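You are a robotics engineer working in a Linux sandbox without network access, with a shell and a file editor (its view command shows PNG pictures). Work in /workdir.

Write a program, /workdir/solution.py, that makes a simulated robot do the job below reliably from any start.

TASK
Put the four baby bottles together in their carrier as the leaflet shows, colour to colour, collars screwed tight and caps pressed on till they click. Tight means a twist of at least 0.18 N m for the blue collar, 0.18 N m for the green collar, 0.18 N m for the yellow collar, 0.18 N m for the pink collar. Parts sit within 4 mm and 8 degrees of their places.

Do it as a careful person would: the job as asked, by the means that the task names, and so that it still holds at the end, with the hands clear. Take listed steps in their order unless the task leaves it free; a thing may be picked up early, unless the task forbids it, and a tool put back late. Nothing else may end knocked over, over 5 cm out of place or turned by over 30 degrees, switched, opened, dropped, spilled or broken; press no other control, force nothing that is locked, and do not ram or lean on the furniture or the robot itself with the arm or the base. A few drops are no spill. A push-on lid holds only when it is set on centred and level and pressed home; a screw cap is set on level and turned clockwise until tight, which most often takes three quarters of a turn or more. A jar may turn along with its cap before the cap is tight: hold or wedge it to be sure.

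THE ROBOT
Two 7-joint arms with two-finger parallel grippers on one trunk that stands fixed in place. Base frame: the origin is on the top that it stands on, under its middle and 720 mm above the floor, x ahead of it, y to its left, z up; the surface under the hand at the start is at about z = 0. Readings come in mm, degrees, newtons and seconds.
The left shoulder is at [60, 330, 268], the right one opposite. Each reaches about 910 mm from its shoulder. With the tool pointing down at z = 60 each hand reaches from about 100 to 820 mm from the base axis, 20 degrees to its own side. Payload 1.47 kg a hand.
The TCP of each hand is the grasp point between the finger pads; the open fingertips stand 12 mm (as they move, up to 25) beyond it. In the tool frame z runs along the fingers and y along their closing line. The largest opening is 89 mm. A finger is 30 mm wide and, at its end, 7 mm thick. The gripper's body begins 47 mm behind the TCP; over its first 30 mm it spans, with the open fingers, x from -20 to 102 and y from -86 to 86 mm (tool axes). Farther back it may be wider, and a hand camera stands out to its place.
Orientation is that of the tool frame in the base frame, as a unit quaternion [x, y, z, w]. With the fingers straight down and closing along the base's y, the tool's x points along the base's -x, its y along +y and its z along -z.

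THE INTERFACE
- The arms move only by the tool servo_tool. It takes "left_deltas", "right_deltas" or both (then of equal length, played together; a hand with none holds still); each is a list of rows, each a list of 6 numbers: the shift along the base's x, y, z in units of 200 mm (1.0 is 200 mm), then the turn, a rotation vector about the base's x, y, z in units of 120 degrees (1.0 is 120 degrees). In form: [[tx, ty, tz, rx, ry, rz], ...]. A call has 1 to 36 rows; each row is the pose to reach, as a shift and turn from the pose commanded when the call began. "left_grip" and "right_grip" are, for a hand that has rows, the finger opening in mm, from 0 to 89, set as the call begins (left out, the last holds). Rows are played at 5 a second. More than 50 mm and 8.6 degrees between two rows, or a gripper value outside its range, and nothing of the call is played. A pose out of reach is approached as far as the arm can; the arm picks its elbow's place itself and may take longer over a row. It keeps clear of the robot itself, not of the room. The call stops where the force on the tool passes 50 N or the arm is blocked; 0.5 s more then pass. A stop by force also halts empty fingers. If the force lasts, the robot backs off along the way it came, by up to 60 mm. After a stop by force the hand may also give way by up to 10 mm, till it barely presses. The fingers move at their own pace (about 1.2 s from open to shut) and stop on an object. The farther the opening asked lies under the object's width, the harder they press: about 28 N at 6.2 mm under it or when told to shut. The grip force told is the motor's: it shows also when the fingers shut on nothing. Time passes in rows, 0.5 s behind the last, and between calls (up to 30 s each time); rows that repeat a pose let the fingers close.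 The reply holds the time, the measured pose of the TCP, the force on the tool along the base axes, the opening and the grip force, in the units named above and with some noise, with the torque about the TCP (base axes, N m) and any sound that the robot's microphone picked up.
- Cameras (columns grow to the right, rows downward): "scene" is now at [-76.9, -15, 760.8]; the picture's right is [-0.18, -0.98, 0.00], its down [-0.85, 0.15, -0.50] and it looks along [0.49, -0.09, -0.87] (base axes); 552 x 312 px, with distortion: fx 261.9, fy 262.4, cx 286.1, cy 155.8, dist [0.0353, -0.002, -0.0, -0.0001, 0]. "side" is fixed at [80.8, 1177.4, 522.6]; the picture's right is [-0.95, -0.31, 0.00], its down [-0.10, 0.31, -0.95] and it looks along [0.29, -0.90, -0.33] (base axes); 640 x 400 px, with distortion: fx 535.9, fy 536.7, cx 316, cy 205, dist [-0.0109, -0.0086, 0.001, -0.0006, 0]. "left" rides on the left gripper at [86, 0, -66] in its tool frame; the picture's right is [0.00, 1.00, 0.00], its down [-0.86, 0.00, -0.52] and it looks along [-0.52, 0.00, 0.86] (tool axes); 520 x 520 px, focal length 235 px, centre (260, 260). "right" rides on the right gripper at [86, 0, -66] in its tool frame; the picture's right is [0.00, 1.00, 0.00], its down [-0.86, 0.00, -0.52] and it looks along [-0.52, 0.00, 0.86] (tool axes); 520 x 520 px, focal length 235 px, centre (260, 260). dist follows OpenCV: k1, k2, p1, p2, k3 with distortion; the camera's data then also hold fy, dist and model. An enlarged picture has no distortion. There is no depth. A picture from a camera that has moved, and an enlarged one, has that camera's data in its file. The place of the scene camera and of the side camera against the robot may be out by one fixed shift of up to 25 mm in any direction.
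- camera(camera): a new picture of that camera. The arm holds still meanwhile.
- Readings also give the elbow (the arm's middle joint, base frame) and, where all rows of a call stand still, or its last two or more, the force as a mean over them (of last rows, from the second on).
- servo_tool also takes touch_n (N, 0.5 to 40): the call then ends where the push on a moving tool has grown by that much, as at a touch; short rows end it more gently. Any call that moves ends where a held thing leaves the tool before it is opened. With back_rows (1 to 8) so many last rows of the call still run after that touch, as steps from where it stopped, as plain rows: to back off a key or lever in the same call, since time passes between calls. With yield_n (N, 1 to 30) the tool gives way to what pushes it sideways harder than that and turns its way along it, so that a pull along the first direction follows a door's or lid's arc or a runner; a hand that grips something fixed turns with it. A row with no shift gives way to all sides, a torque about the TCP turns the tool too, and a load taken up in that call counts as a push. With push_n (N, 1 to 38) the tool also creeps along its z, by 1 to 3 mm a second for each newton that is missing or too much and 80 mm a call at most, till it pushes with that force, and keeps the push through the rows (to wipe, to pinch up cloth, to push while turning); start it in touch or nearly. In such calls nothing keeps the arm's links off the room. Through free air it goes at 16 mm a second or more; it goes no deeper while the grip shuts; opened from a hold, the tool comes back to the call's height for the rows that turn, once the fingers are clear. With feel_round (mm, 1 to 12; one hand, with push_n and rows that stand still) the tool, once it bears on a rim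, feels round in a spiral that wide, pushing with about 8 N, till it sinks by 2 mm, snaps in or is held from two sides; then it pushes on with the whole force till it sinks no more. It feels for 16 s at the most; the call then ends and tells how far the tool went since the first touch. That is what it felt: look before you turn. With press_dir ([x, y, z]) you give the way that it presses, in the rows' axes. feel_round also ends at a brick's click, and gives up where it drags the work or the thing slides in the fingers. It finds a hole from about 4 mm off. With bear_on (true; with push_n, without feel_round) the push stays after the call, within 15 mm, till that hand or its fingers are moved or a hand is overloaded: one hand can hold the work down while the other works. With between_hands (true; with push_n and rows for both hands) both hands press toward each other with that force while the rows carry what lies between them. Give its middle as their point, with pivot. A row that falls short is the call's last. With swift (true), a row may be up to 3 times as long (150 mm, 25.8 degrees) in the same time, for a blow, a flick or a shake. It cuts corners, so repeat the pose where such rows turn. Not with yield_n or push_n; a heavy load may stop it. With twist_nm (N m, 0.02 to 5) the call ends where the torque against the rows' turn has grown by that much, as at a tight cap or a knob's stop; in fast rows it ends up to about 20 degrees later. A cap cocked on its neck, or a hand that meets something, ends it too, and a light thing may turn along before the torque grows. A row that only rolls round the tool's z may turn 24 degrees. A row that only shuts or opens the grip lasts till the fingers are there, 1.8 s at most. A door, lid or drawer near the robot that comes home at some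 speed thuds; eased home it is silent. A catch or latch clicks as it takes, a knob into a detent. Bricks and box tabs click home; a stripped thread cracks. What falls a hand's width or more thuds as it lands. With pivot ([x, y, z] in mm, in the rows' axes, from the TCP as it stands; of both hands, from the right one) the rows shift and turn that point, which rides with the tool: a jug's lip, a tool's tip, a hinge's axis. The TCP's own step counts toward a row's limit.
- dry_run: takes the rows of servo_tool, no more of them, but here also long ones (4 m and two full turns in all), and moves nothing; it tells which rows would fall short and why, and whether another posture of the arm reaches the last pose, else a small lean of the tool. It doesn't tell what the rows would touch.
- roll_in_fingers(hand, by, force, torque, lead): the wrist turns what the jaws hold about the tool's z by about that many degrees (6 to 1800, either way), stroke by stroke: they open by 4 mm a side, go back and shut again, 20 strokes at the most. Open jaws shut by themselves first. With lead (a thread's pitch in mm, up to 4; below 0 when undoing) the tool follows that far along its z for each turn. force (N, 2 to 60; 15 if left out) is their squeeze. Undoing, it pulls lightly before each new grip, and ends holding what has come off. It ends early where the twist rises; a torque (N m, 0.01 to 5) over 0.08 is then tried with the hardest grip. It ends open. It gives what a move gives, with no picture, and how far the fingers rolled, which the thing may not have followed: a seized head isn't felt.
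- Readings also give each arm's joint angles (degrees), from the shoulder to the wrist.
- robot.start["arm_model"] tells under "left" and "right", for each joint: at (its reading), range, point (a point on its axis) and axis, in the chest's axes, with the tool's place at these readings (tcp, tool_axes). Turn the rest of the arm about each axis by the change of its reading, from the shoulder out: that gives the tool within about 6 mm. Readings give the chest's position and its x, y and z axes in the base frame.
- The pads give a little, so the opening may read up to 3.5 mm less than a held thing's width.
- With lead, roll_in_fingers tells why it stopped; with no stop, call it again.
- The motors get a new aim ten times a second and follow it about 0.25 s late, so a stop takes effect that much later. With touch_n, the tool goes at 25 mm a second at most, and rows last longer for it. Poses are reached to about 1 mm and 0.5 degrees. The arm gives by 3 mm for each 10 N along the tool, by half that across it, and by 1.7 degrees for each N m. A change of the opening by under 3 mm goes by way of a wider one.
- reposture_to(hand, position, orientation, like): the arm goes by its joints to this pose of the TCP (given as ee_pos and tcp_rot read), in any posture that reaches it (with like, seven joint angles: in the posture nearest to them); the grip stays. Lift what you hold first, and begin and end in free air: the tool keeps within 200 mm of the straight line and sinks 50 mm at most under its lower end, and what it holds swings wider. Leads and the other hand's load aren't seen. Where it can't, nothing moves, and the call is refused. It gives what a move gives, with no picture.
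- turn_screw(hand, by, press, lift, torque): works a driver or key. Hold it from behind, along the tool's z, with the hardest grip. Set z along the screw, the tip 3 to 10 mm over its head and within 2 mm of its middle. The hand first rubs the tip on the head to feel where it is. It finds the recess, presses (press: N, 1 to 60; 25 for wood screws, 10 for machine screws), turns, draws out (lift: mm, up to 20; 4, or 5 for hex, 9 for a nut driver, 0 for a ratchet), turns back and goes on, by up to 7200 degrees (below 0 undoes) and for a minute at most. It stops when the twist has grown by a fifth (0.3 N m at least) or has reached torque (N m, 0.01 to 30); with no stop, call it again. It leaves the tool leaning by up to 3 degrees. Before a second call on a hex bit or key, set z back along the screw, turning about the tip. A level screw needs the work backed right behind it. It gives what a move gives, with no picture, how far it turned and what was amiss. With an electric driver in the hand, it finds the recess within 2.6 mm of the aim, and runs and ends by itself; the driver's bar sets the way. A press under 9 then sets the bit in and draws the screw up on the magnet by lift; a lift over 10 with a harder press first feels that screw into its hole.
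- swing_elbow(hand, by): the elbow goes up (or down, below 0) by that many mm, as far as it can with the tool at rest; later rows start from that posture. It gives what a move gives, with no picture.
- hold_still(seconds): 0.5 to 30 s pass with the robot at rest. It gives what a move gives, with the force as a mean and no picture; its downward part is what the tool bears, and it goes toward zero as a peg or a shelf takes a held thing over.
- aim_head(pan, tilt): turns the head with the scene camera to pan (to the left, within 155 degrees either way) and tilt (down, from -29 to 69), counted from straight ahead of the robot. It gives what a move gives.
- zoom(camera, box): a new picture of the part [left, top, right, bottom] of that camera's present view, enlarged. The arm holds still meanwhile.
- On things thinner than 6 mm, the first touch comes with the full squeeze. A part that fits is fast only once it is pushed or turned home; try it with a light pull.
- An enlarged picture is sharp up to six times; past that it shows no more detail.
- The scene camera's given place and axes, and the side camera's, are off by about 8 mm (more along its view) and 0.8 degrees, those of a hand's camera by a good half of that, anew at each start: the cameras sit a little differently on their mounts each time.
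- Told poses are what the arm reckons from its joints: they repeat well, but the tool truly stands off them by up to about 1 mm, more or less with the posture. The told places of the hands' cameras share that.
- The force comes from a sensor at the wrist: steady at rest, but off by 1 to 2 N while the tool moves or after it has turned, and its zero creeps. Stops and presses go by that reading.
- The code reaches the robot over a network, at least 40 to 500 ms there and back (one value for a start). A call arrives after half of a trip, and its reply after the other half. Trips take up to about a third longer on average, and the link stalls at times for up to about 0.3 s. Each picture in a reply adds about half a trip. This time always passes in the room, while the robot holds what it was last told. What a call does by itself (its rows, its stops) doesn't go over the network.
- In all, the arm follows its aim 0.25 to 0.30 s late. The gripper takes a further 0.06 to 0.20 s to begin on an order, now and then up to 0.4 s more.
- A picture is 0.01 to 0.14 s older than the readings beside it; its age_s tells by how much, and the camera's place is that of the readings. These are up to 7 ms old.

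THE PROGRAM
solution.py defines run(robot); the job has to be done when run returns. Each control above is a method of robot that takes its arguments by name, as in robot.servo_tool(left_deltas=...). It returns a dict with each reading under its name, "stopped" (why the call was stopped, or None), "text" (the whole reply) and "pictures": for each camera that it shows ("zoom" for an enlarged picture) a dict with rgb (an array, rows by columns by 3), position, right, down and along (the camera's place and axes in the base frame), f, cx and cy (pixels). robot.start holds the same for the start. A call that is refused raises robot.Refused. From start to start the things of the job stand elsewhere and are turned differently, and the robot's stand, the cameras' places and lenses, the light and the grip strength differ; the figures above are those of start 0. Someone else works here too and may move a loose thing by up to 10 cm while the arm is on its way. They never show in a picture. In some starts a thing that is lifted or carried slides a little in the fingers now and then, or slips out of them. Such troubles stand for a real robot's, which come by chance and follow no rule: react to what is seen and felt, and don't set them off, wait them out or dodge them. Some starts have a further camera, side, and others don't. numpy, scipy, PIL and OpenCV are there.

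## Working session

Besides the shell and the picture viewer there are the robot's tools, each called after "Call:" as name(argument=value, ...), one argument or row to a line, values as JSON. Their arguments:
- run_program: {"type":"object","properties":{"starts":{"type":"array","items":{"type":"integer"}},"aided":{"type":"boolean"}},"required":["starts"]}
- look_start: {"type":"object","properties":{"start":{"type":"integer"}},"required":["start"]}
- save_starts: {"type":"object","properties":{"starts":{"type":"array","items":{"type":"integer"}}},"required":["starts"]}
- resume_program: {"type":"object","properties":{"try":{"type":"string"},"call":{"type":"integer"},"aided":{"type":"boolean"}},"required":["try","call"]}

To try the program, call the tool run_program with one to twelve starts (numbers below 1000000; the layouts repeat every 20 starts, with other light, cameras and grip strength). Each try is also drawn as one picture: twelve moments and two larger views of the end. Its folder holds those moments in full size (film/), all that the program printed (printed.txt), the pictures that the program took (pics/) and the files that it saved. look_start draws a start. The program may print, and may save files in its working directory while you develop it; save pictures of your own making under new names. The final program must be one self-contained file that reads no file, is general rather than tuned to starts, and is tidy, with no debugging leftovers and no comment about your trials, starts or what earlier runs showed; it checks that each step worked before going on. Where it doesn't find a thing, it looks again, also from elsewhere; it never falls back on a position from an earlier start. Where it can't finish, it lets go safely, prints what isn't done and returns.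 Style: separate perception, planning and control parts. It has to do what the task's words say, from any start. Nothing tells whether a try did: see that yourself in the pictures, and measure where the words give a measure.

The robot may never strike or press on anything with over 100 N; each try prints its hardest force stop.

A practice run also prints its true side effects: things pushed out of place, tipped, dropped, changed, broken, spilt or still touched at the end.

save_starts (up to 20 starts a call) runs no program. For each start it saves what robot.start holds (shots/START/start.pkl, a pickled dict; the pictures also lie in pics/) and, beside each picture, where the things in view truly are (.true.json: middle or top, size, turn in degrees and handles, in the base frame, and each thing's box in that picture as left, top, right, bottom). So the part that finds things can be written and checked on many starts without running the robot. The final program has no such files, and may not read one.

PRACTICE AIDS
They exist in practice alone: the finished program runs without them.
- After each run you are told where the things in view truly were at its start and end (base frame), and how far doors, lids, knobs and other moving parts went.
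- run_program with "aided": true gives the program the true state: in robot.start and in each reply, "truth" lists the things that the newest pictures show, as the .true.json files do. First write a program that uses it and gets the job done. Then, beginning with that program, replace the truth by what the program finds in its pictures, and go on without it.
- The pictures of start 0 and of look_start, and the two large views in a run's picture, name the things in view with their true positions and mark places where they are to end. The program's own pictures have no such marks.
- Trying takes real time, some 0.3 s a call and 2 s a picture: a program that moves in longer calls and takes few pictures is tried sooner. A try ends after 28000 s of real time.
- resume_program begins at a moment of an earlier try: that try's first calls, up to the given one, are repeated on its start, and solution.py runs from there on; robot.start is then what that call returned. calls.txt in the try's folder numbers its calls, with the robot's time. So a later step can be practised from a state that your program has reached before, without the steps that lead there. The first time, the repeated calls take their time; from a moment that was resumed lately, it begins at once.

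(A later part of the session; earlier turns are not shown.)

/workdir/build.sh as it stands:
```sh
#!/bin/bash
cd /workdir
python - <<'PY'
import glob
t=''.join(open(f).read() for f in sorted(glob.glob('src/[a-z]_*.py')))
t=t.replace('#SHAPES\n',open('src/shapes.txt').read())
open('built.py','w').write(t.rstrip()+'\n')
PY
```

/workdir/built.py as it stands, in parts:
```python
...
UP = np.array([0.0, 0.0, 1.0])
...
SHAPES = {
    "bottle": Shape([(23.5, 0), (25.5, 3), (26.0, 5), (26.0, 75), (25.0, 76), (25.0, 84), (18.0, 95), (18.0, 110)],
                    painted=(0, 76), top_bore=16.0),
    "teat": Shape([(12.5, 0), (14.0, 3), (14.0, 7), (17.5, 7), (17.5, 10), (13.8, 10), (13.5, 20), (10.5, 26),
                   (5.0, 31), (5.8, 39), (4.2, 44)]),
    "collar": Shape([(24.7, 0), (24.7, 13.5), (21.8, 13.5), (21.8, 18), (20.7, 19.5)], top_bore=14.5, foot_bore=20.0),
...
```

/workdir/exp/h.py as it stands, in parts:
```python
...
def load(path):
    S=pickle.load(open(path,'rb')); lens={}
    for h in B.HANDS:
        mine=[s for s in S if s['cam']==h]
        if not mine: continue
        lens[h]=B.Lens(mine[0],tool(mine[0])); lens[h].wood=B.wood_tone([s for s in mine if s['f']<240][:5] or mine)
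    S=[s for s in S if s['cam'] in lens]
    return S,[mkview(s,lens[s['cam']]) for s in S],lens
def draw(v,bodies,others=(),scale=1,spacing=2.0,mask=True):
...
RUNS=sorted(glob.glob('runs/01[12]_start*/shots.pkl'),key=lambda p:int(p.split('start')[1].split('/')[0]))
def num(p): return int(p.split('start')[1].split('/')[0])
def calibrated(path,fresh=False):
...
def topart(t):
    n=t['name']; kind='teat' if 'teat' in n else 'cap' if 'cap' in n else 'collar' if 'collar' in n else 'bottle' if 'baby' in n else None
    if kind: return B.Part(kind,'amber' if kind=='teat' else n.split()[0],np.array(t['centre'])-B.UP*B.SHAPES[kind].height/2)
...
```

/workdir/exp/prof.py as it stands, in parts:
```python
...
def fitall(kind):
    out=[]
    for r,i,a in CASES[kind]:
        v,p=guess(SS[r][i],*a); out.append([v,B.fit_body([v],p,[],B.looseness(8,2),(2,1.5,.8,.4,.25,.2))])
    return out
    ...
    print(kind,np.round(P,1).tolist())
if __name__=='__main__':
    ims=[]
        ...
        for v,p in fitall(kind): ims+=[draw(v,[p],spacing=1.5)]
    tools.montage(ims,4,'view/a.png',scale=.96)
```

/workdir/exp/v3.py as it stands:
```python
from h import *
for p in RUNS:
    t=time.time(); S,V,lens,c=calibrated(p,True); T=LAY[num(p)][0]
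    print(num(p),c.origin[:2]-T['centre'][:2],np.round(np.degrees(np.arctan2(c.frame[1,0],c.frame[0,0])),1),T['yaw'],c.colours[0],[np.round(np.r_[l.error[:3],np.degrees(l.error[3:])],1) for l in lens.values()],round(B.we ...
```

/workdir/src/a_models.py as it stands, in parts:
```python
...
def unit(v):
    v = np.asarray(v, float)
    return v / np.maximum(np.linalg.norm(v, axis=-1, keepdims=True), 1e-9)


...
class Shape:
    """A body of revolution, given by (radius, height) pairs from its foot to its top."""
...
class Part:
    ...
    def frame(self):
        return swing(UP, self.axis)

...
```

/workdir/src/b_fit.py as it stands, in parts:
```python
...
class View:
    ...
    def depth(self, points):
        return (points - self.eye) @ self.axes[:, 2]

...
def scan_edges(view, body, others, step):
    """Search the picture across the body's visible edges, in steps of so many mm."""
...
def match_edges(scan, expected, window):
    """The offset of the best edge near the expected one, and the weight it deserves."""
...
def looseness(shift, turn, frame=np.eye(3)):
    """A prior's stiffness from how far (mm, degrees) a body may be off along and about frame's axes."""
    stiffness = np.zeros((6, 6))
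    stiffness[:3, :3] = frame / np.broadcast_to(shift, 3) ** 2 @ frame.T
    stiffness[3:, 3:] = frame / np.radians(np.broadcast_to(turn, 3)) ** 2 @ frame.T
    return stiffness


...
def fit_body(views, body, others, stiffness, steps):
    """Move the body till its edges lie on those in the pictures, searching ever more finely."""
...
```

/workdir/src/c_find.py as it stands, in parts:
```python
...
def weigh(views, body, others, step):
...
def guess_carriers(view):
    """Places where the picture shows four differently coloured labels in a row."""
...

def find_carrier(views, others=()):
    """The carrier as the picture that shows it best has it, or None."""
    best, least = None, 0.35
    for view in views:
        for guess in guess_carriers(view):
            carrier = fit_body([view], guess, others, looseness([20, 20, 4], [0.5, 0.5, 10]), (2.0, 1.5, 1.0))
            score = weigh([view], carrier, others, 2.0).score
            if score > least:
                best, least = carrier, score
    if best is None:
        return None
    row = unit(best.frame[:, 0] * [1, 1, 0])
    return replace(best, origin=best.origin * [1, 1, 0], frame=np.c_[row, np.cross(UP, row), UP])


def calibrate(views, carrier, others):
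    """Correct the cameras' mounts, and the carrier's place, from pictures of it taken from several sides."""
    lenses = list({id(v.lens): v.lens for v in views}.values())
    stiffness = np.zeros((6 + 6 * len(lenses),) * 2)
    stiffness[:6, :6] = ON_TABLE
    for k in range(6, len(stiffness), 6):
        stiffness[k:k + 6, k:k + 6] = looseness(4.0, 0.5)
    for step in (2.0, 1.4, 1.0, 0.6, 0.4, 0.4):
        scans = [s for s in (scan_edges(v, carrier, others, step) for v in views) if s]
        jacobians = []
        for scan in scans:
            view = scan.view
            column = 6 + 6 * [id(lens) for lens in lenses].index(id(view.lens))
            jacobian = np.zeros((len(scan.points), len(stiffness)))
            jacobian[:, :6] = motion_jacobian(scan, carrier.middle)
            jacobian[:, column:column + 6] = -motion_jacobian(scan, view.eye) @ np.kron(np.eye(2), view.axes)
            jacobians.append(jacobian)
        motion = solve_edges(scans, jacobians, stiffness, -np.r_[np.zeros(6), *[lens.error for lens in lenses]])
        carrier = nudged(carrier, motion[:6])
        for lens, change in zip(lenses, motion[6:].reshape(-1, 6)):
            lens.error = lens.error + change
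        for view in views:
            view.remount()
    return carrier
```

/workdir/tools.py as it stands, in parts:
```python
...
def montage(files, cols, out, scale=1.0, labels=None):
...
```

```bash
cd /workdir && python - <<'E'
t=open('src/c_find.py').read()
a=t.index('def find_carrier('); b=t.index('def calibrate(')
t=t[:a]+'''def find_carrier(views):
    """The carrier as most of the pictures have it, or None."""
    found = []
    for view in views:
        for guess in guess_carriers(view):
            carrier = fit_body([view], guess, (), looseness([20, 20, 4], [0.5, 0.5, 10]), (2.0, 1.5, 1.0))
            evidence = weigh([view], carrier, (), 2.0)
            found.append((carrier, max(evidence.score - 0.25, 0) ** 2 * evidence.points))

    def votes(entry):
        return entry[1] + sum(vote for other, vote in found if np.linalg.norm(other.origin - entry[0].origin) < 30)

    best = max(found, key=votes, default=None)
    if best is None or votes(best) == 0:
        return None
    row = unit(best[0].frame[:, 0] * [1, 1, 0])
    return replace(best[0], origin=best[0].origin * [1, 1, 0], frame=np.c_[row, np.cross(UP, row), UP])


'''+t[b:]
t=t.replace("looseness(4.0, 0.5)","looseness([4, 4, 8], 0.5)")
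open('src/c_find.py','w').write(t)
E
./build.sh; cat > exp/v4.py <<'E'
from h import *
S,V,lens=load('runs/012_start12/shots.pkl')
for s,v in zip(S,V):
    if v.focal>240: continue
    for g in B.guess_carriers(v):
        c=B.fit_body([v],g,(),B.looseness([20,20,4],[.5,.5,10]),(2,1.5,1)); print(s['cam'],s['tag'],c.origin,B.weigh([v],c,(),2.))
E
python exp/v4.py; python exp/v3.py | cut -c1-30,130-
```

```text
left start [217.91 -42.6    0.79] Evidence(outline=0.35528692185069644, creases=0.21481481481481482, points=218)
left start [297.   -41.89   3.96] Evidence(outline=0.5231197160174589, creases=0.5481481481481482, points=210)
right start [218.06 -42.86  -1.32] Evidence(outline=0.9357385635375977, creases=0.0, points=77)
right start [535.19  28.54  -1.24] Evidence(outline=0.118878713468226, creases=0.25925925925925924, points=202)
right start [527.01   8.8   -0.33] Evidence(outline=0.11537040009790538, creases=0.2962962962962963, points=193)
right start [611.67  16.63   0.99] Evidence(outline=0.1288102775943437, creases=0.1693548387096774, points=224)
right start [599.72   4.65  -2.6 ] Evidence(outline=0.10706637394478132, creases=0.20930232558139536, points=236)
right start [297.16 -43.7   -0.97] Evidence(outline=0.5861469025307513, creases=0.4566929133858268, points=185)
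left survey0 [219.47 -42.93   0.82] Evidence(outline=0.3417455274005269, creases=0.2018348623853211, points=212)
left survey0 [298.36 -41.91   3.5 ] Evidence(outline=0.6122174658629571, creases=0.5081967213114754, points=226)
right survey0 [ 404.82 -216.02   -2.78] Evidence(outline=0.10031854447407938, creases=0.28888888888888886, points=196)
right survey0 [217.6  -43.92  -2.4 ] Evidence(outline=0.3701862352623787, creases=0.2, points=216)
right survey0 [ 471.77 -187.89   -0.78] Evidence(outline=0.11334562098726313, creases=0.25925925925925924, points=232)
right survey0 [296.49 -44.61  -2.01] Evidence(outline=0.563509867071561, creases=0.5259259259259259, points=216)
left survey2 [222.94 -27.7   -0.29] Evidence(outline=0.12753948706463292, creases=0.32592592592592595, points=236)
left survey2 [282.22 -28.98   0.59] Evidence(outline=0.1561538411373914, creases=0.2962962962962963, points=238)
left survey2 [354.4  -34.28  -0.49] Evidence(outline=0.09990475275745131, creases=0.26666666666666666, points=216)
left survey2 [302.21 -36.1   -0.34] Evidence(outline=0.5810503329870835, creases=0.43703703703703706, points=209)
right survey2 [281.4  -49.83  -0.1 ] Evidence(outline=0.16612766347032912, creases=0.14814814814814814, points=232)
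right survey2 [222.78 -40.65  -0.36] Evidence(outline=0.10671932687236287, creases=0.28888888888888886, points=234)
right survey2 [357.82 -42.44  -0.33] Evidence(outline=0.056953061301753205, creases=0.3037037037037037, points=209)
right survey2 [301.26 -31.25  -1.68] Evidence(outline=0.5749481785240356, creases=0.4962962962962963, points=206)
left survey3 [217.09 -37.98   0.62] Evidence(outline=0.26261323871034564, creases=0.272, points=228)
left survey3 [296.33 -37.01   1.42] Evidence(outline=0.5490406874583975, creases=0.43703703703703706, points=220)
right survey3 [226.52 -39.16  -2.04] Evidence(outline=0.275738100462322, creases=0.2074074074074074, points=234)
right survey3 [304.93 -39.47  -2.91] Evidence(outline=0.566425641377767, creases=0.3925925925925926, points=213)
0 [2.82 0.11] 90.0 -90.0 pink 
1 [3.3  0.05] 90.0 -90.0 pink 
2 [3.25 0.07] 90.0 -90.0 pink 
3 [3.51 0.77] 90.2 -90.0 pink 
4 [2.22 0.22] 87.7 -92.0 pink 
5 [ 2.79 -0.43] 85.3 -95.0 pin.8
7 [ 2.74 -1.39] 85.4 -95.0 pin
8 [ 2.53 -0.34] 86.4 -94.0 pin.9
9 [ 2.62 -0.4 ] 91.9 -88.0 pin.0
10 [2.61 0.01] 91.0 -89.0 pink2
11 [3.55 0.49] 89.9 -90.0 pink6
12 [ 1.94 -0.92] 89.5 -90.0 pi2.5
14 [3.68 0.44] 89.1 -91.0 pink9
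15 [ 3.43 -0.04] 83.0 -97.0 pi.3
17 [2.37 0.37] 90.0 -90.0 pink4
```

```bash
cd /workdir && cat > exp/prof2.py <<'E'
from h import *
from scipy.linalg import block_diag
import prof
Z={k:[] for k in B.SHAPES}
for path in RUNS:
    if '012' not in path: continue
    S,V,lens,c=calibrated(path)
    T=[topart(t) for t in pickle.load(open(path.replace('shots','truth'),'rb')) if t['tilt']<1]; T=[t for t in T if t]
    for s,v in zip(S,V):
        if 'thing' in s:
            p=topart(s['thing']); p.origin[2]=8.*(p.origin[2]>4); v.others=[t for t in T if np.linalg.norm(t.origin-p.origin)>10]; v.n=num(path); Z[p.kind].append([v,p])
def refit(kind):
    for x in Z[kind]: x[1]=B.fit_body([x[0]],x[1],x[0].others,B.looseness([4,4,.5],.1),(1,.5,.3))
def refine(kind,free,args=lambda P:{},iters=8,sig=1.0,D=None):
    D=D or Z[kind]; pr=B.SHAPES[kind].profile.copy(); th=np.zeros(len(free)); nf=len(free)
    for it in range(iters):
        P=pr.copy()
        for t,g in zip(th,free):
            for j,c in g: P[j,c]+=t
        sh=B.SHAPES[kind]=B.Shape([tuple(x) for x in P[1:-1]],top_bore=P[-1,0],foot_bore=P[0,0],**args(P)); P=sh.profile
        H=np.eye(nf)*3/sig**2; b=-H@th
        for x in D:
            v,p=x; step=.4 if it<4 else .25; p.origin[2]=8.*(p.origin[2]>4)
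            p=x[1]=B.fit_body([v],p,v.others,B.looseness([4,4,.4],.1),(step,))
            s=B.scan_edges(v,p,v.others,step)
            if not s: continue
            L=(s.points-p.origin)@p.frame; g=s.gradients@p.frame; r=np.hypot(L[:,0],L[:,1]); G=np.c_[(g[:,:2]*L[:,:2]).sum(1)/r,g[:,2]]
            off=np.c_[r,L[:,2]][:,None]-P[:-1]; al=np.clip((off*sh.steps).sum(-1)/(sh.steps**2).sum(-1),0,1); k=np.linalg.norm(off-al[...,None]*sh.steps,axis=-1).argmin(1); a=al[np.arange(len(k)),k]
            j=np.zeros((len(r),nf+3)); j[:,nf:]=s.gradients
            for m,grp in enumerate(free):
                for jv,c in grp: j[:,m]+=G[:,c]*((k==jv)*(1-a)+(k==jv-1)*a)
            f,w=B.match_edges(s,np.zeros(len(r)),4); A=(j.T*w)@j; y=(j.T*w)@f; A[nf:,nf:]+=np.diag([.05,.05,6]); M=A[:nf,nf:]@np.linalg.inv(A[nf:,nf:])
            H+=A[:nf,:nf]-M@A[nf:,:nf]; b+=y[:nf]-M@y[nf:]
        th+=1.5*np.linalg.solve(H,b)
    print(kind,np.round(P,1).tolist())
def show(kinds,n=4,k0=0):
    ims=[]
    for kind in kinds:
        D=sorted(Z[kind],key=lambda x:-x[0].focal/x[0].depth(x[1].middle))
        for v,p in D[k0::max(1,len(D)//n//2)][:n]: ims.append(draw(v,[p],v.others,spacing=2,mask=False))
    tools.montage(ims,4,'view/a.png',scale=.9)
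if __name__=='__main__':
    print({k:len(Z[k]) for k in Z})
    for k in Z: refit(k)
    show(Z)
E
python exp/prof2.py
```

```text
{'bottle': 32, 'teat': 31, 'collar': 36, 'cap': 30}
```

View /workdir/view/a.png

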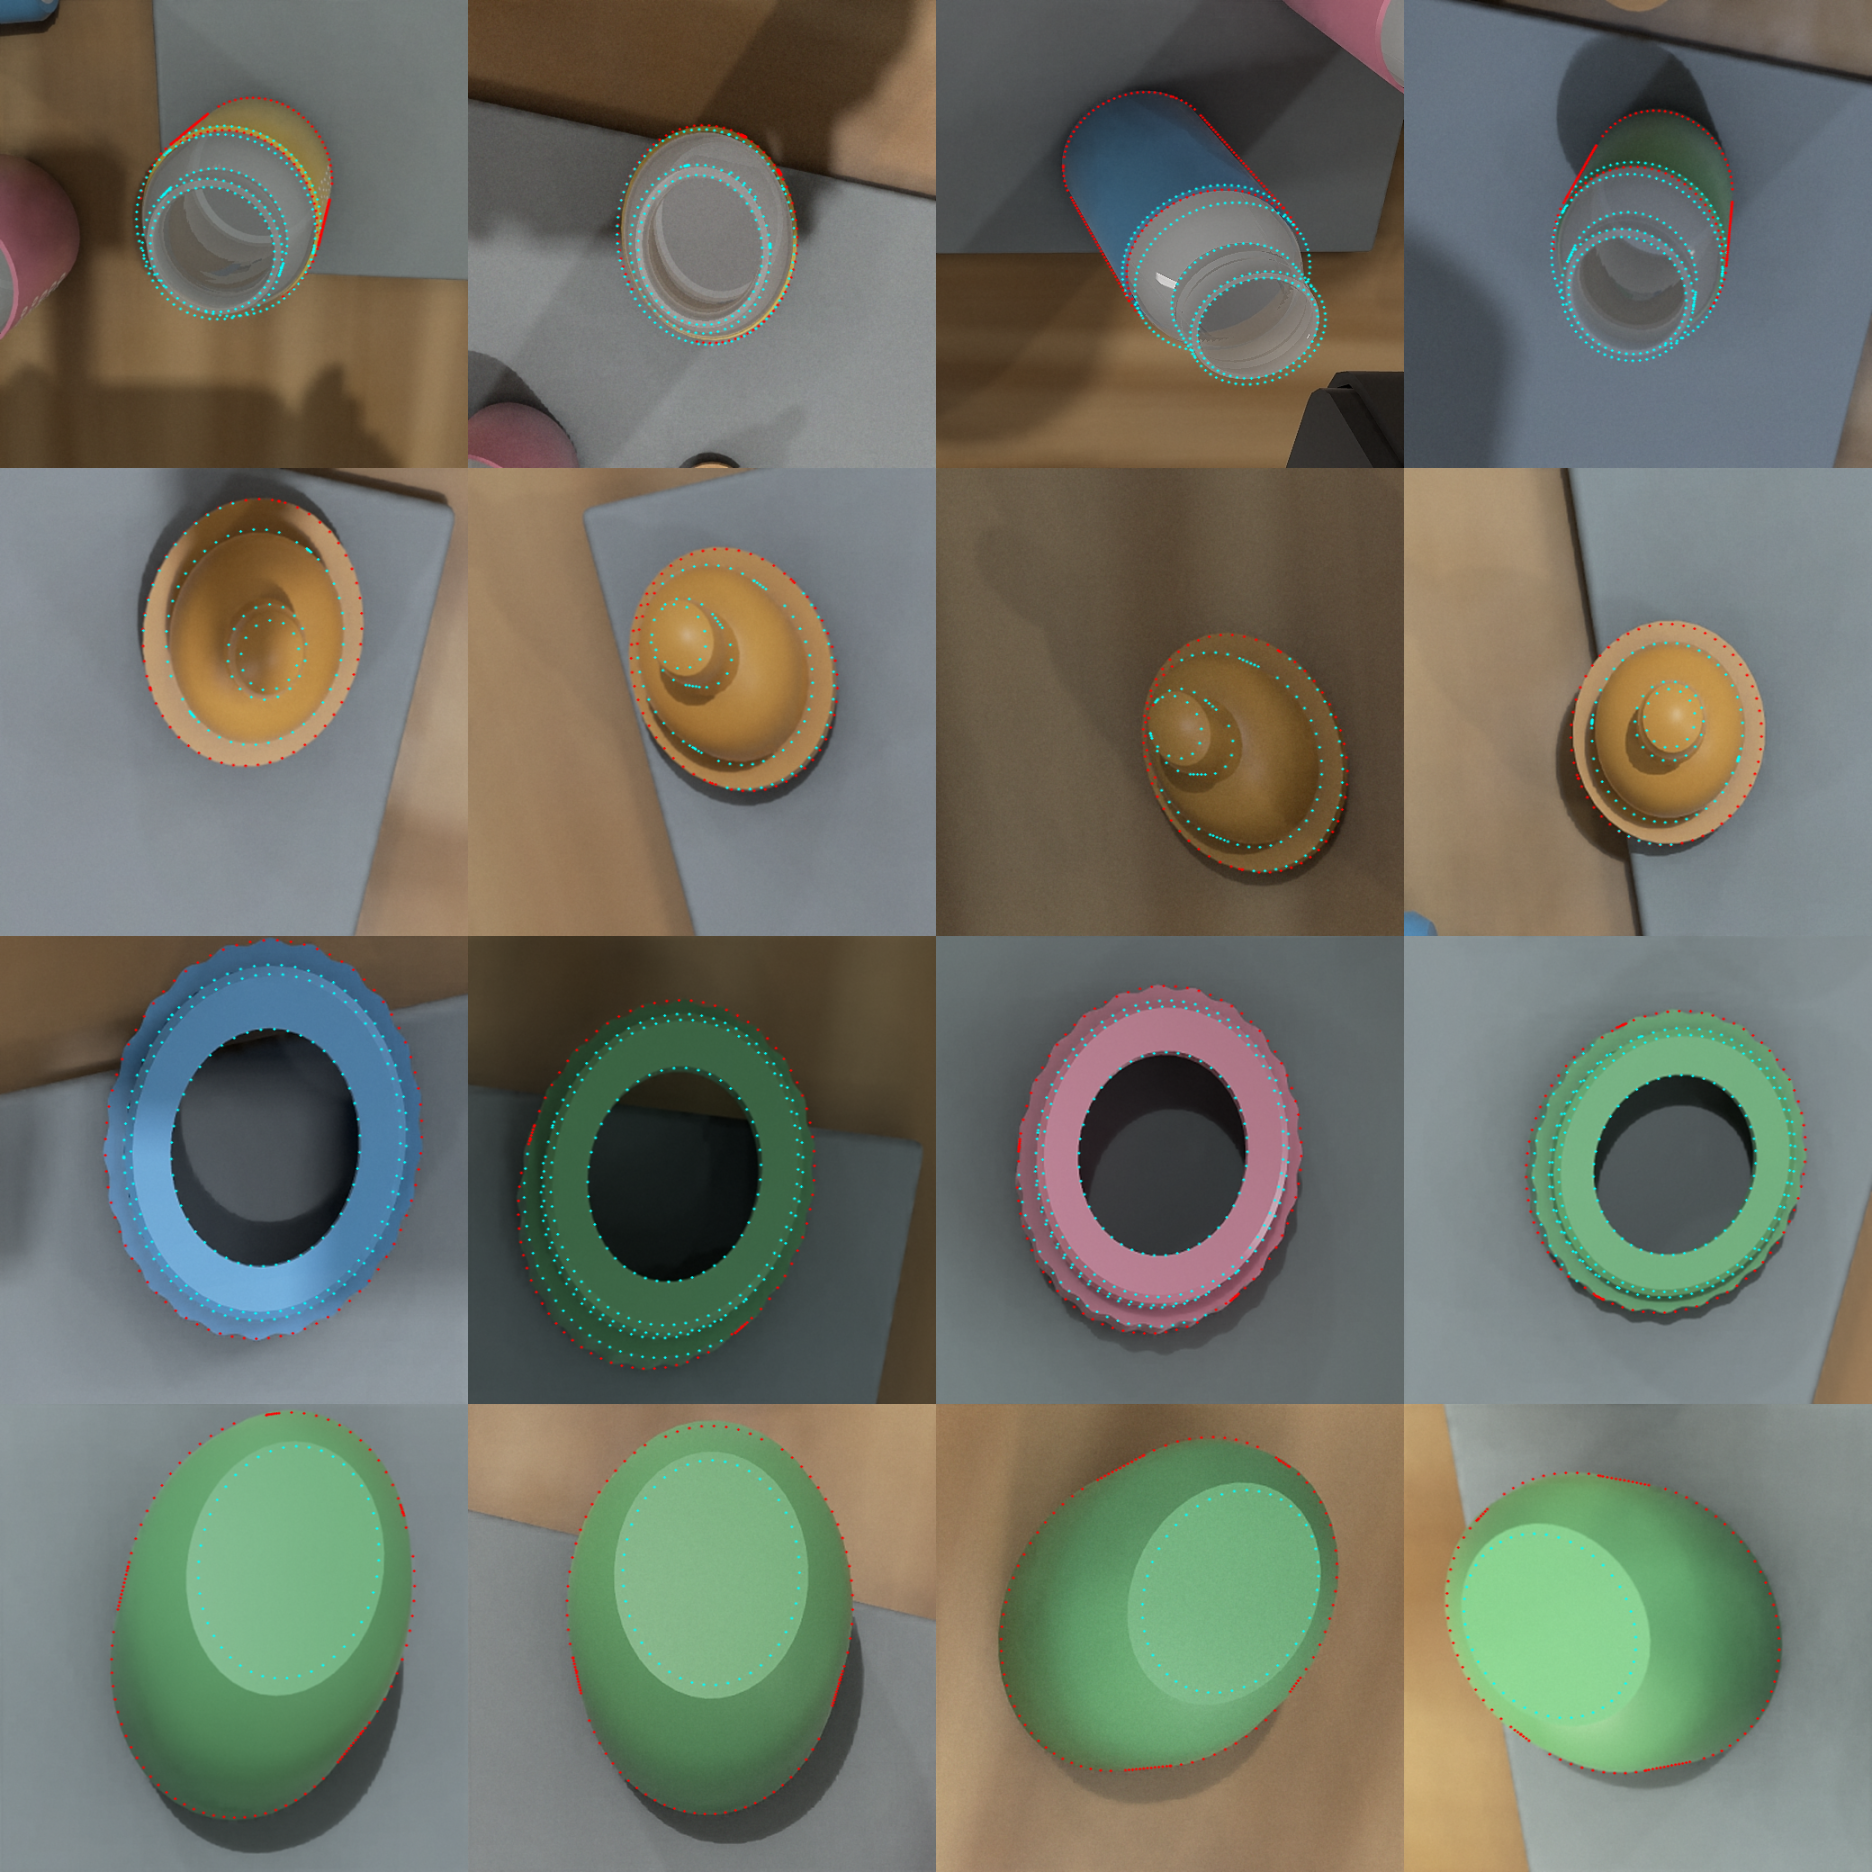

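```bash
cd /workdir && cat > exp/prof3.py <<'E'
from prof2 import *
B.SHAPES['cap']=B.Shape([(25,0),(24.6,27),(22,38),(16.2,46)],foot_bore=22)
B.SHAPES['teat']=B.Shape([(12.5,0),(13.8,3),(13.8,7),(17.5,7),(17.5,9.5),(13.3,9.5),(13.3,19),(10.5,26),(5,31),(5.2,40),(3.5,44)])
B.SHAPES['bottle']=B.Shape([(23.5,0),(25.5,3),(25.5,5),(25.5,76),(24,76.01),(24,83),(17.5,94),(17.5,110)],painted=(0,76.02),top_bore=15.5)
for k in Z: refit(k)
ex={k:[[v,p] for v,p in prof.fitall(k)] for k in Z}
for k in ex:
    for x in ex[k]: x[0].others=[]
Z['teat']+=[ex['teat'][0],ex['teat'][3]]; Z['cap']+=ex['cap'][:1]; Z['collar']+=ex['collar'][:2]; Z['bottle']+=ex['bottle'][:1]+ex['bottle'][4:5]
r=lambda *j:[(i,0) for i in j]; z=lambda *j:[(i,1) for i in j]
refine('cap',[r(1),r(2),r(3),r(4),z(2),z(3)])
refine('collar',[r(1,2),z(2,3),r(3,4),z(4),r(5),r(6),z(5,6)])
refine('teat',[r(1),r(2,3),z(3,4),r(4,5),z(5,6),r(6),r(7),z(7),r(8),z(8),r(9),z(9),r(10),z(10),r(11)])
refine('bottle',[r(1),r(2,3,4),z(4,5),r(5,6),z(6),r(7),z(7),r(8),r(9)],lambda P:dict(painted=(0,P[5,1]+.01)))
ims=[]
for kind in Z:
    D=sorted(Z[kind],key=lambda x:B.unit(x[0].eye-x[1].middle)[2])
    for v,p in D[:2]+D[3:7:2]: ims.append(draw(v,[p],v.others,spacing=2,mask=False))
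tools.montage(ims,4,'view/a.png',scale=.9)
E
python exp/prof3.py
```

```text
cap [[22.0, 0.0], [24.7, 0.0], [24.9, 26.4], [22.2, 37.9], [16.0, 46.0], [0.0, 46.0]]
collar [[20.0, 0.0], [24.7, 0.0], [24.7, 11.9], [21.6, 11.9], [21.6, 17.9], [20.5, 19.0], [14.4, 19.0]]
teat [[0.0, 0.0], [11.8, 0.0], [13.6, 3.0], [13.6, 9.7], [17.5, 9.7], [17.5, 10.5], [13.0, 10.5], [13.3, 19.1], [12.0, 25.4], [5.9, 30.9], [5.2, 40.0], [4.9, 44.0], [0.0, 44.0]]
bottle [[0.0, 0.0], [23.5, 0.0], [25.4, 3.0], [25.4, 5.0], [25.4, 77.4], [24.7, 77.4], [24.7, 79.5], [16.9, 93.5], [17.2, 110.0], [15.5, 110.0]]
```

View /workdir/view/a.png

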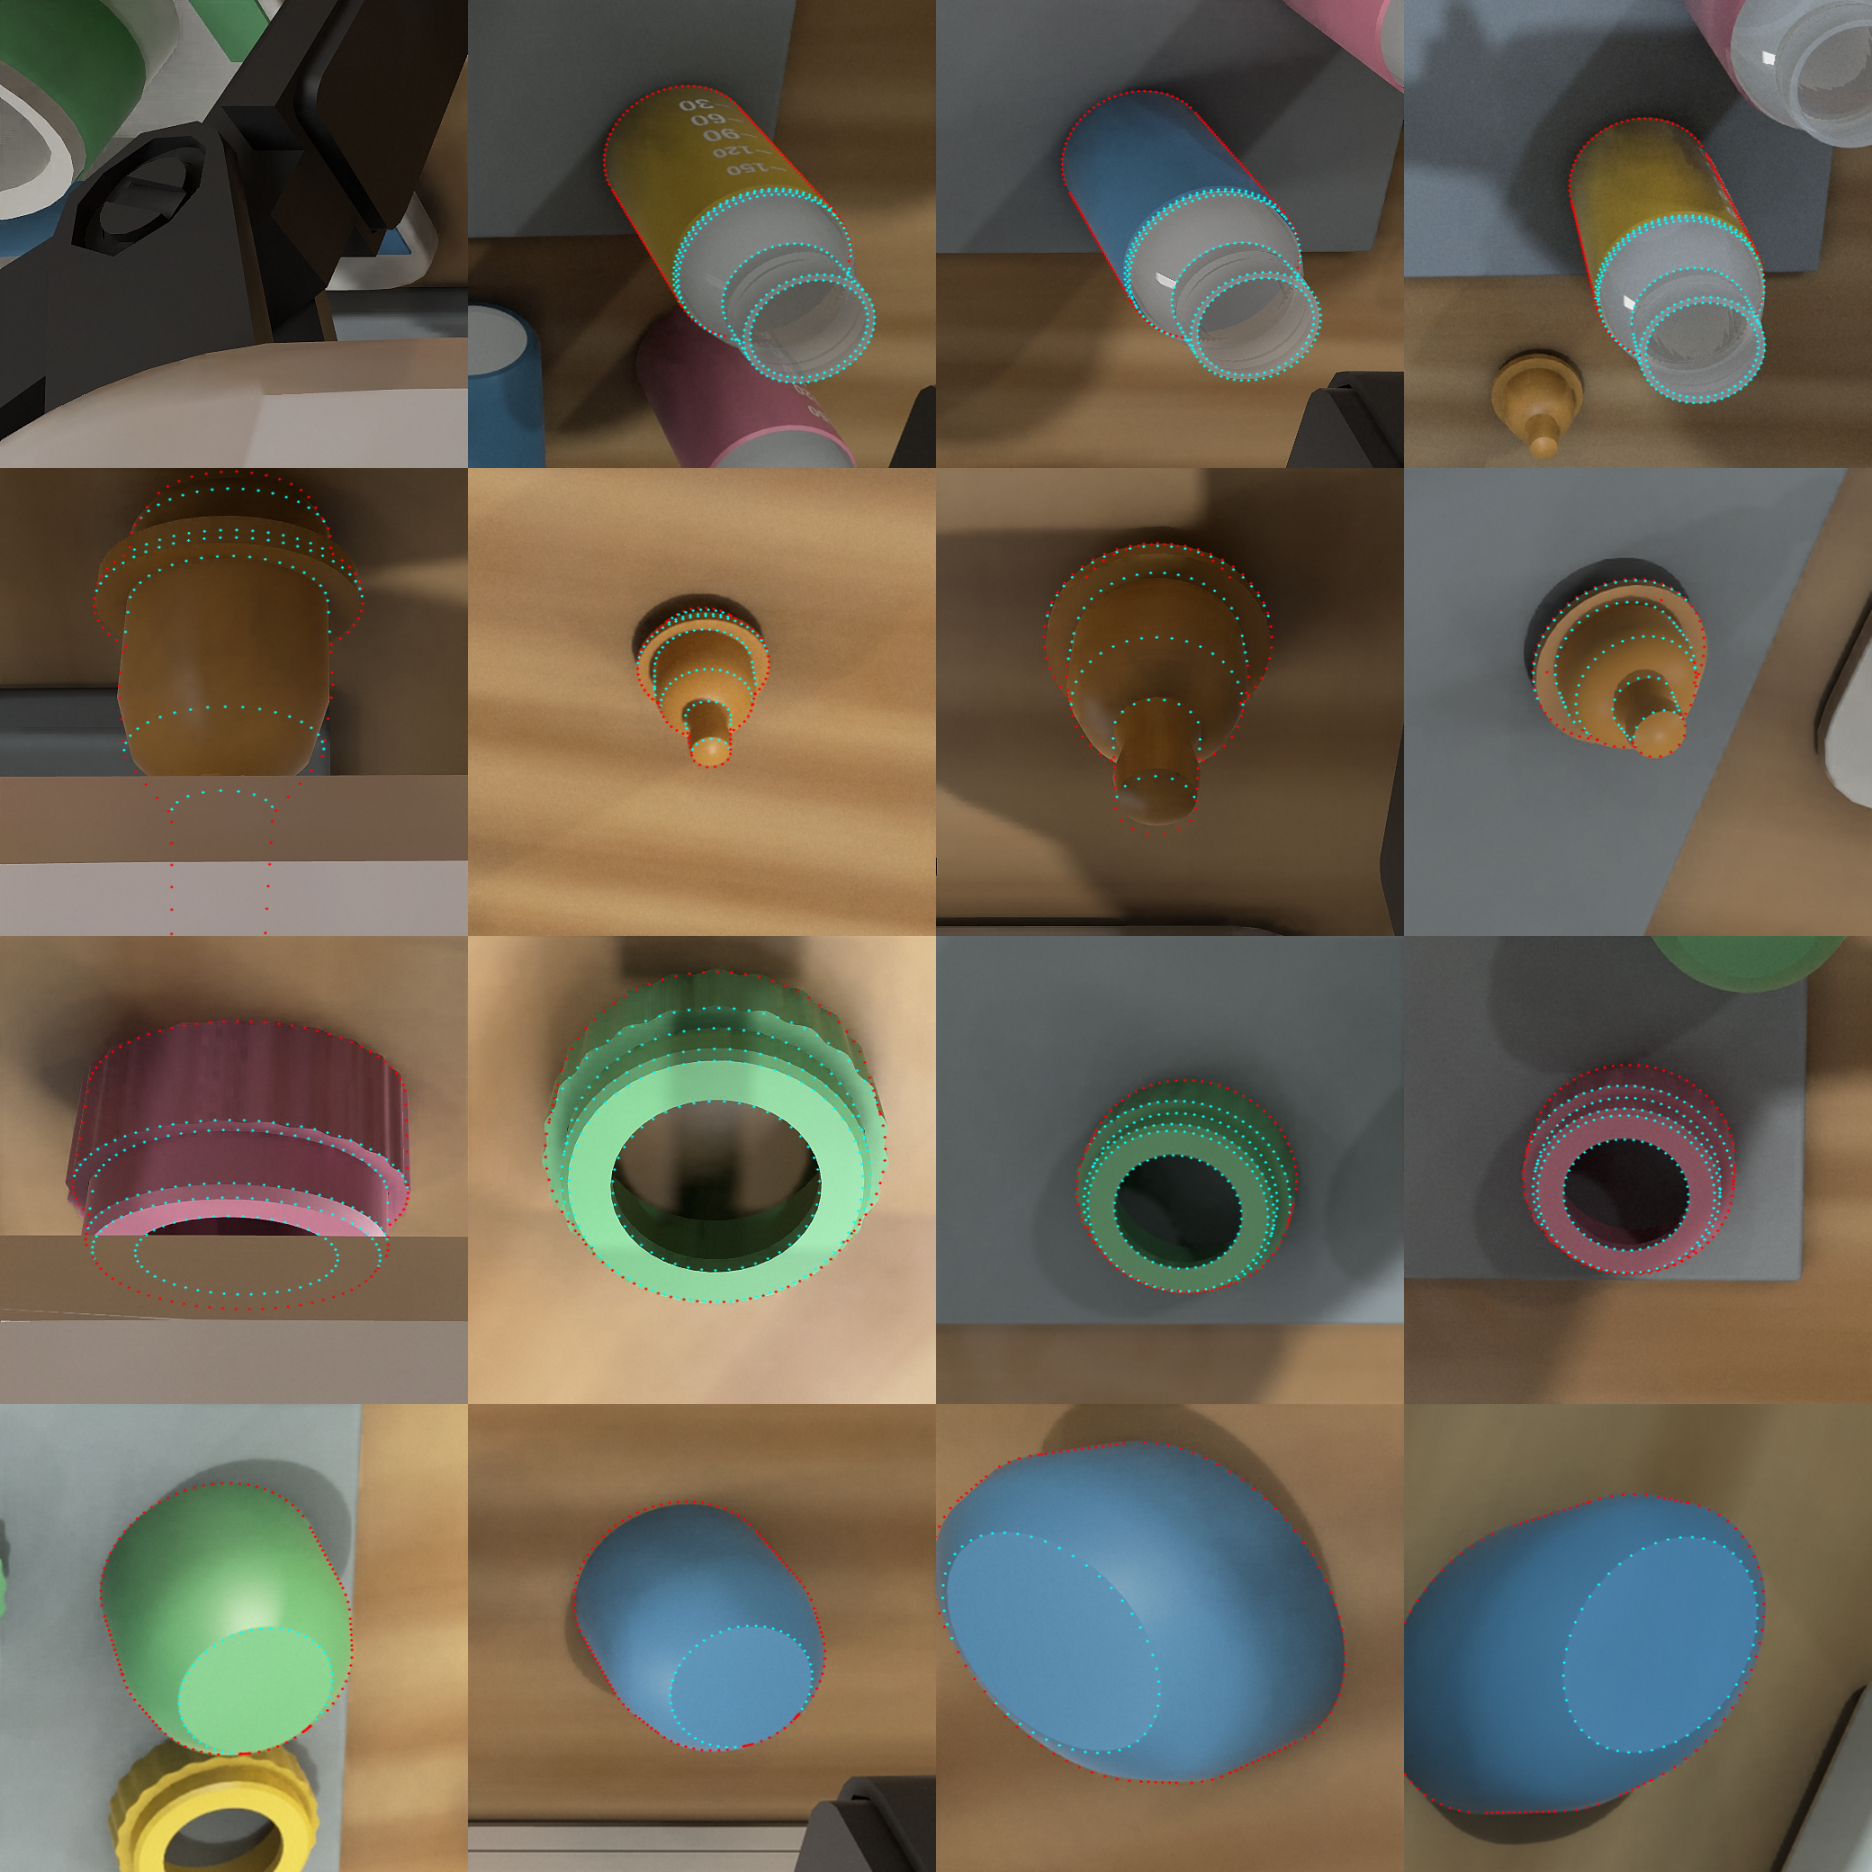

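```bash
cd /workdir && cat > src/shapes.txt <<'E'
SHAPES = {
    "bottle": Shape([(21.0, 0), (23.5, 0), (25.5, 3), (25.5, 76.5), (24.0, 76.5), (24.0, 81), (17.0, 93.5), (17.2, 110)],
                    painted=(0, 76.5), top_bore=15.3),
    "teat": Shape([(12.0, 0), (14.0, 3), (14.0, 7), (17.5, 7), (17.5, 10), (13.2, 10), (13.2, 19), (10.8, 26), (5.0, 31),
                   (5.4, 40), (3.8, 44)]),
    "collar": Shape([(24.7, 0), (24.7, 12), (21.6, 12), (21.6, 17.9), (20.5, 19)], top_bore=14.4, foot_bore=20.0),
    "cap": Shape([(24.8, 0), (24.9, 26.4), (22.2, 38), (16.0, 46)], foot_bore=22.0),
}
WELL = Shape([(31.0, 0), (31.0, 8.3), (31.0, 19.1), (31.0, 22)], painted=(8.3, 19.1), top_bore=28.4)
E
./build.sh; cat > exp/v5.py <<'E'
from prof2 import *
def enh(im):
    x=np.log(im.astype(np.float32)+6); lo,hi=np.percentile(x[130:390,130:390],[1,99.5]); return np.clip((x-lo)/(hi-lo)*255,0,255).astype(np.uint8)
refit('teat'); ex=prof.fitall('teat'); ims=[]
s=prof.SS[4][4]; ex.append(list(prof.guess(s,*prof.T))); s=prof.SS[4][5]; ex.append(list(prof.guess(s,*prof.T)))
for v,p in [ex[0],ex[1],ex[3],ex[4],ex[5]]+Z['teat'][3::11]:
    ims.append(enh(v.rgb)); t=v.tones
    ims.append(np.clip(np.dstack([v.paints[...,4]*255,(t[...,2]+.1)*400,(t[...,2]+.1)*400]),0,255).astype(np.uint8))
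tools.montage(ims,4,'view/a.png',scale=.9)
E
python exp/v5.py
```

```text
(no output)
```

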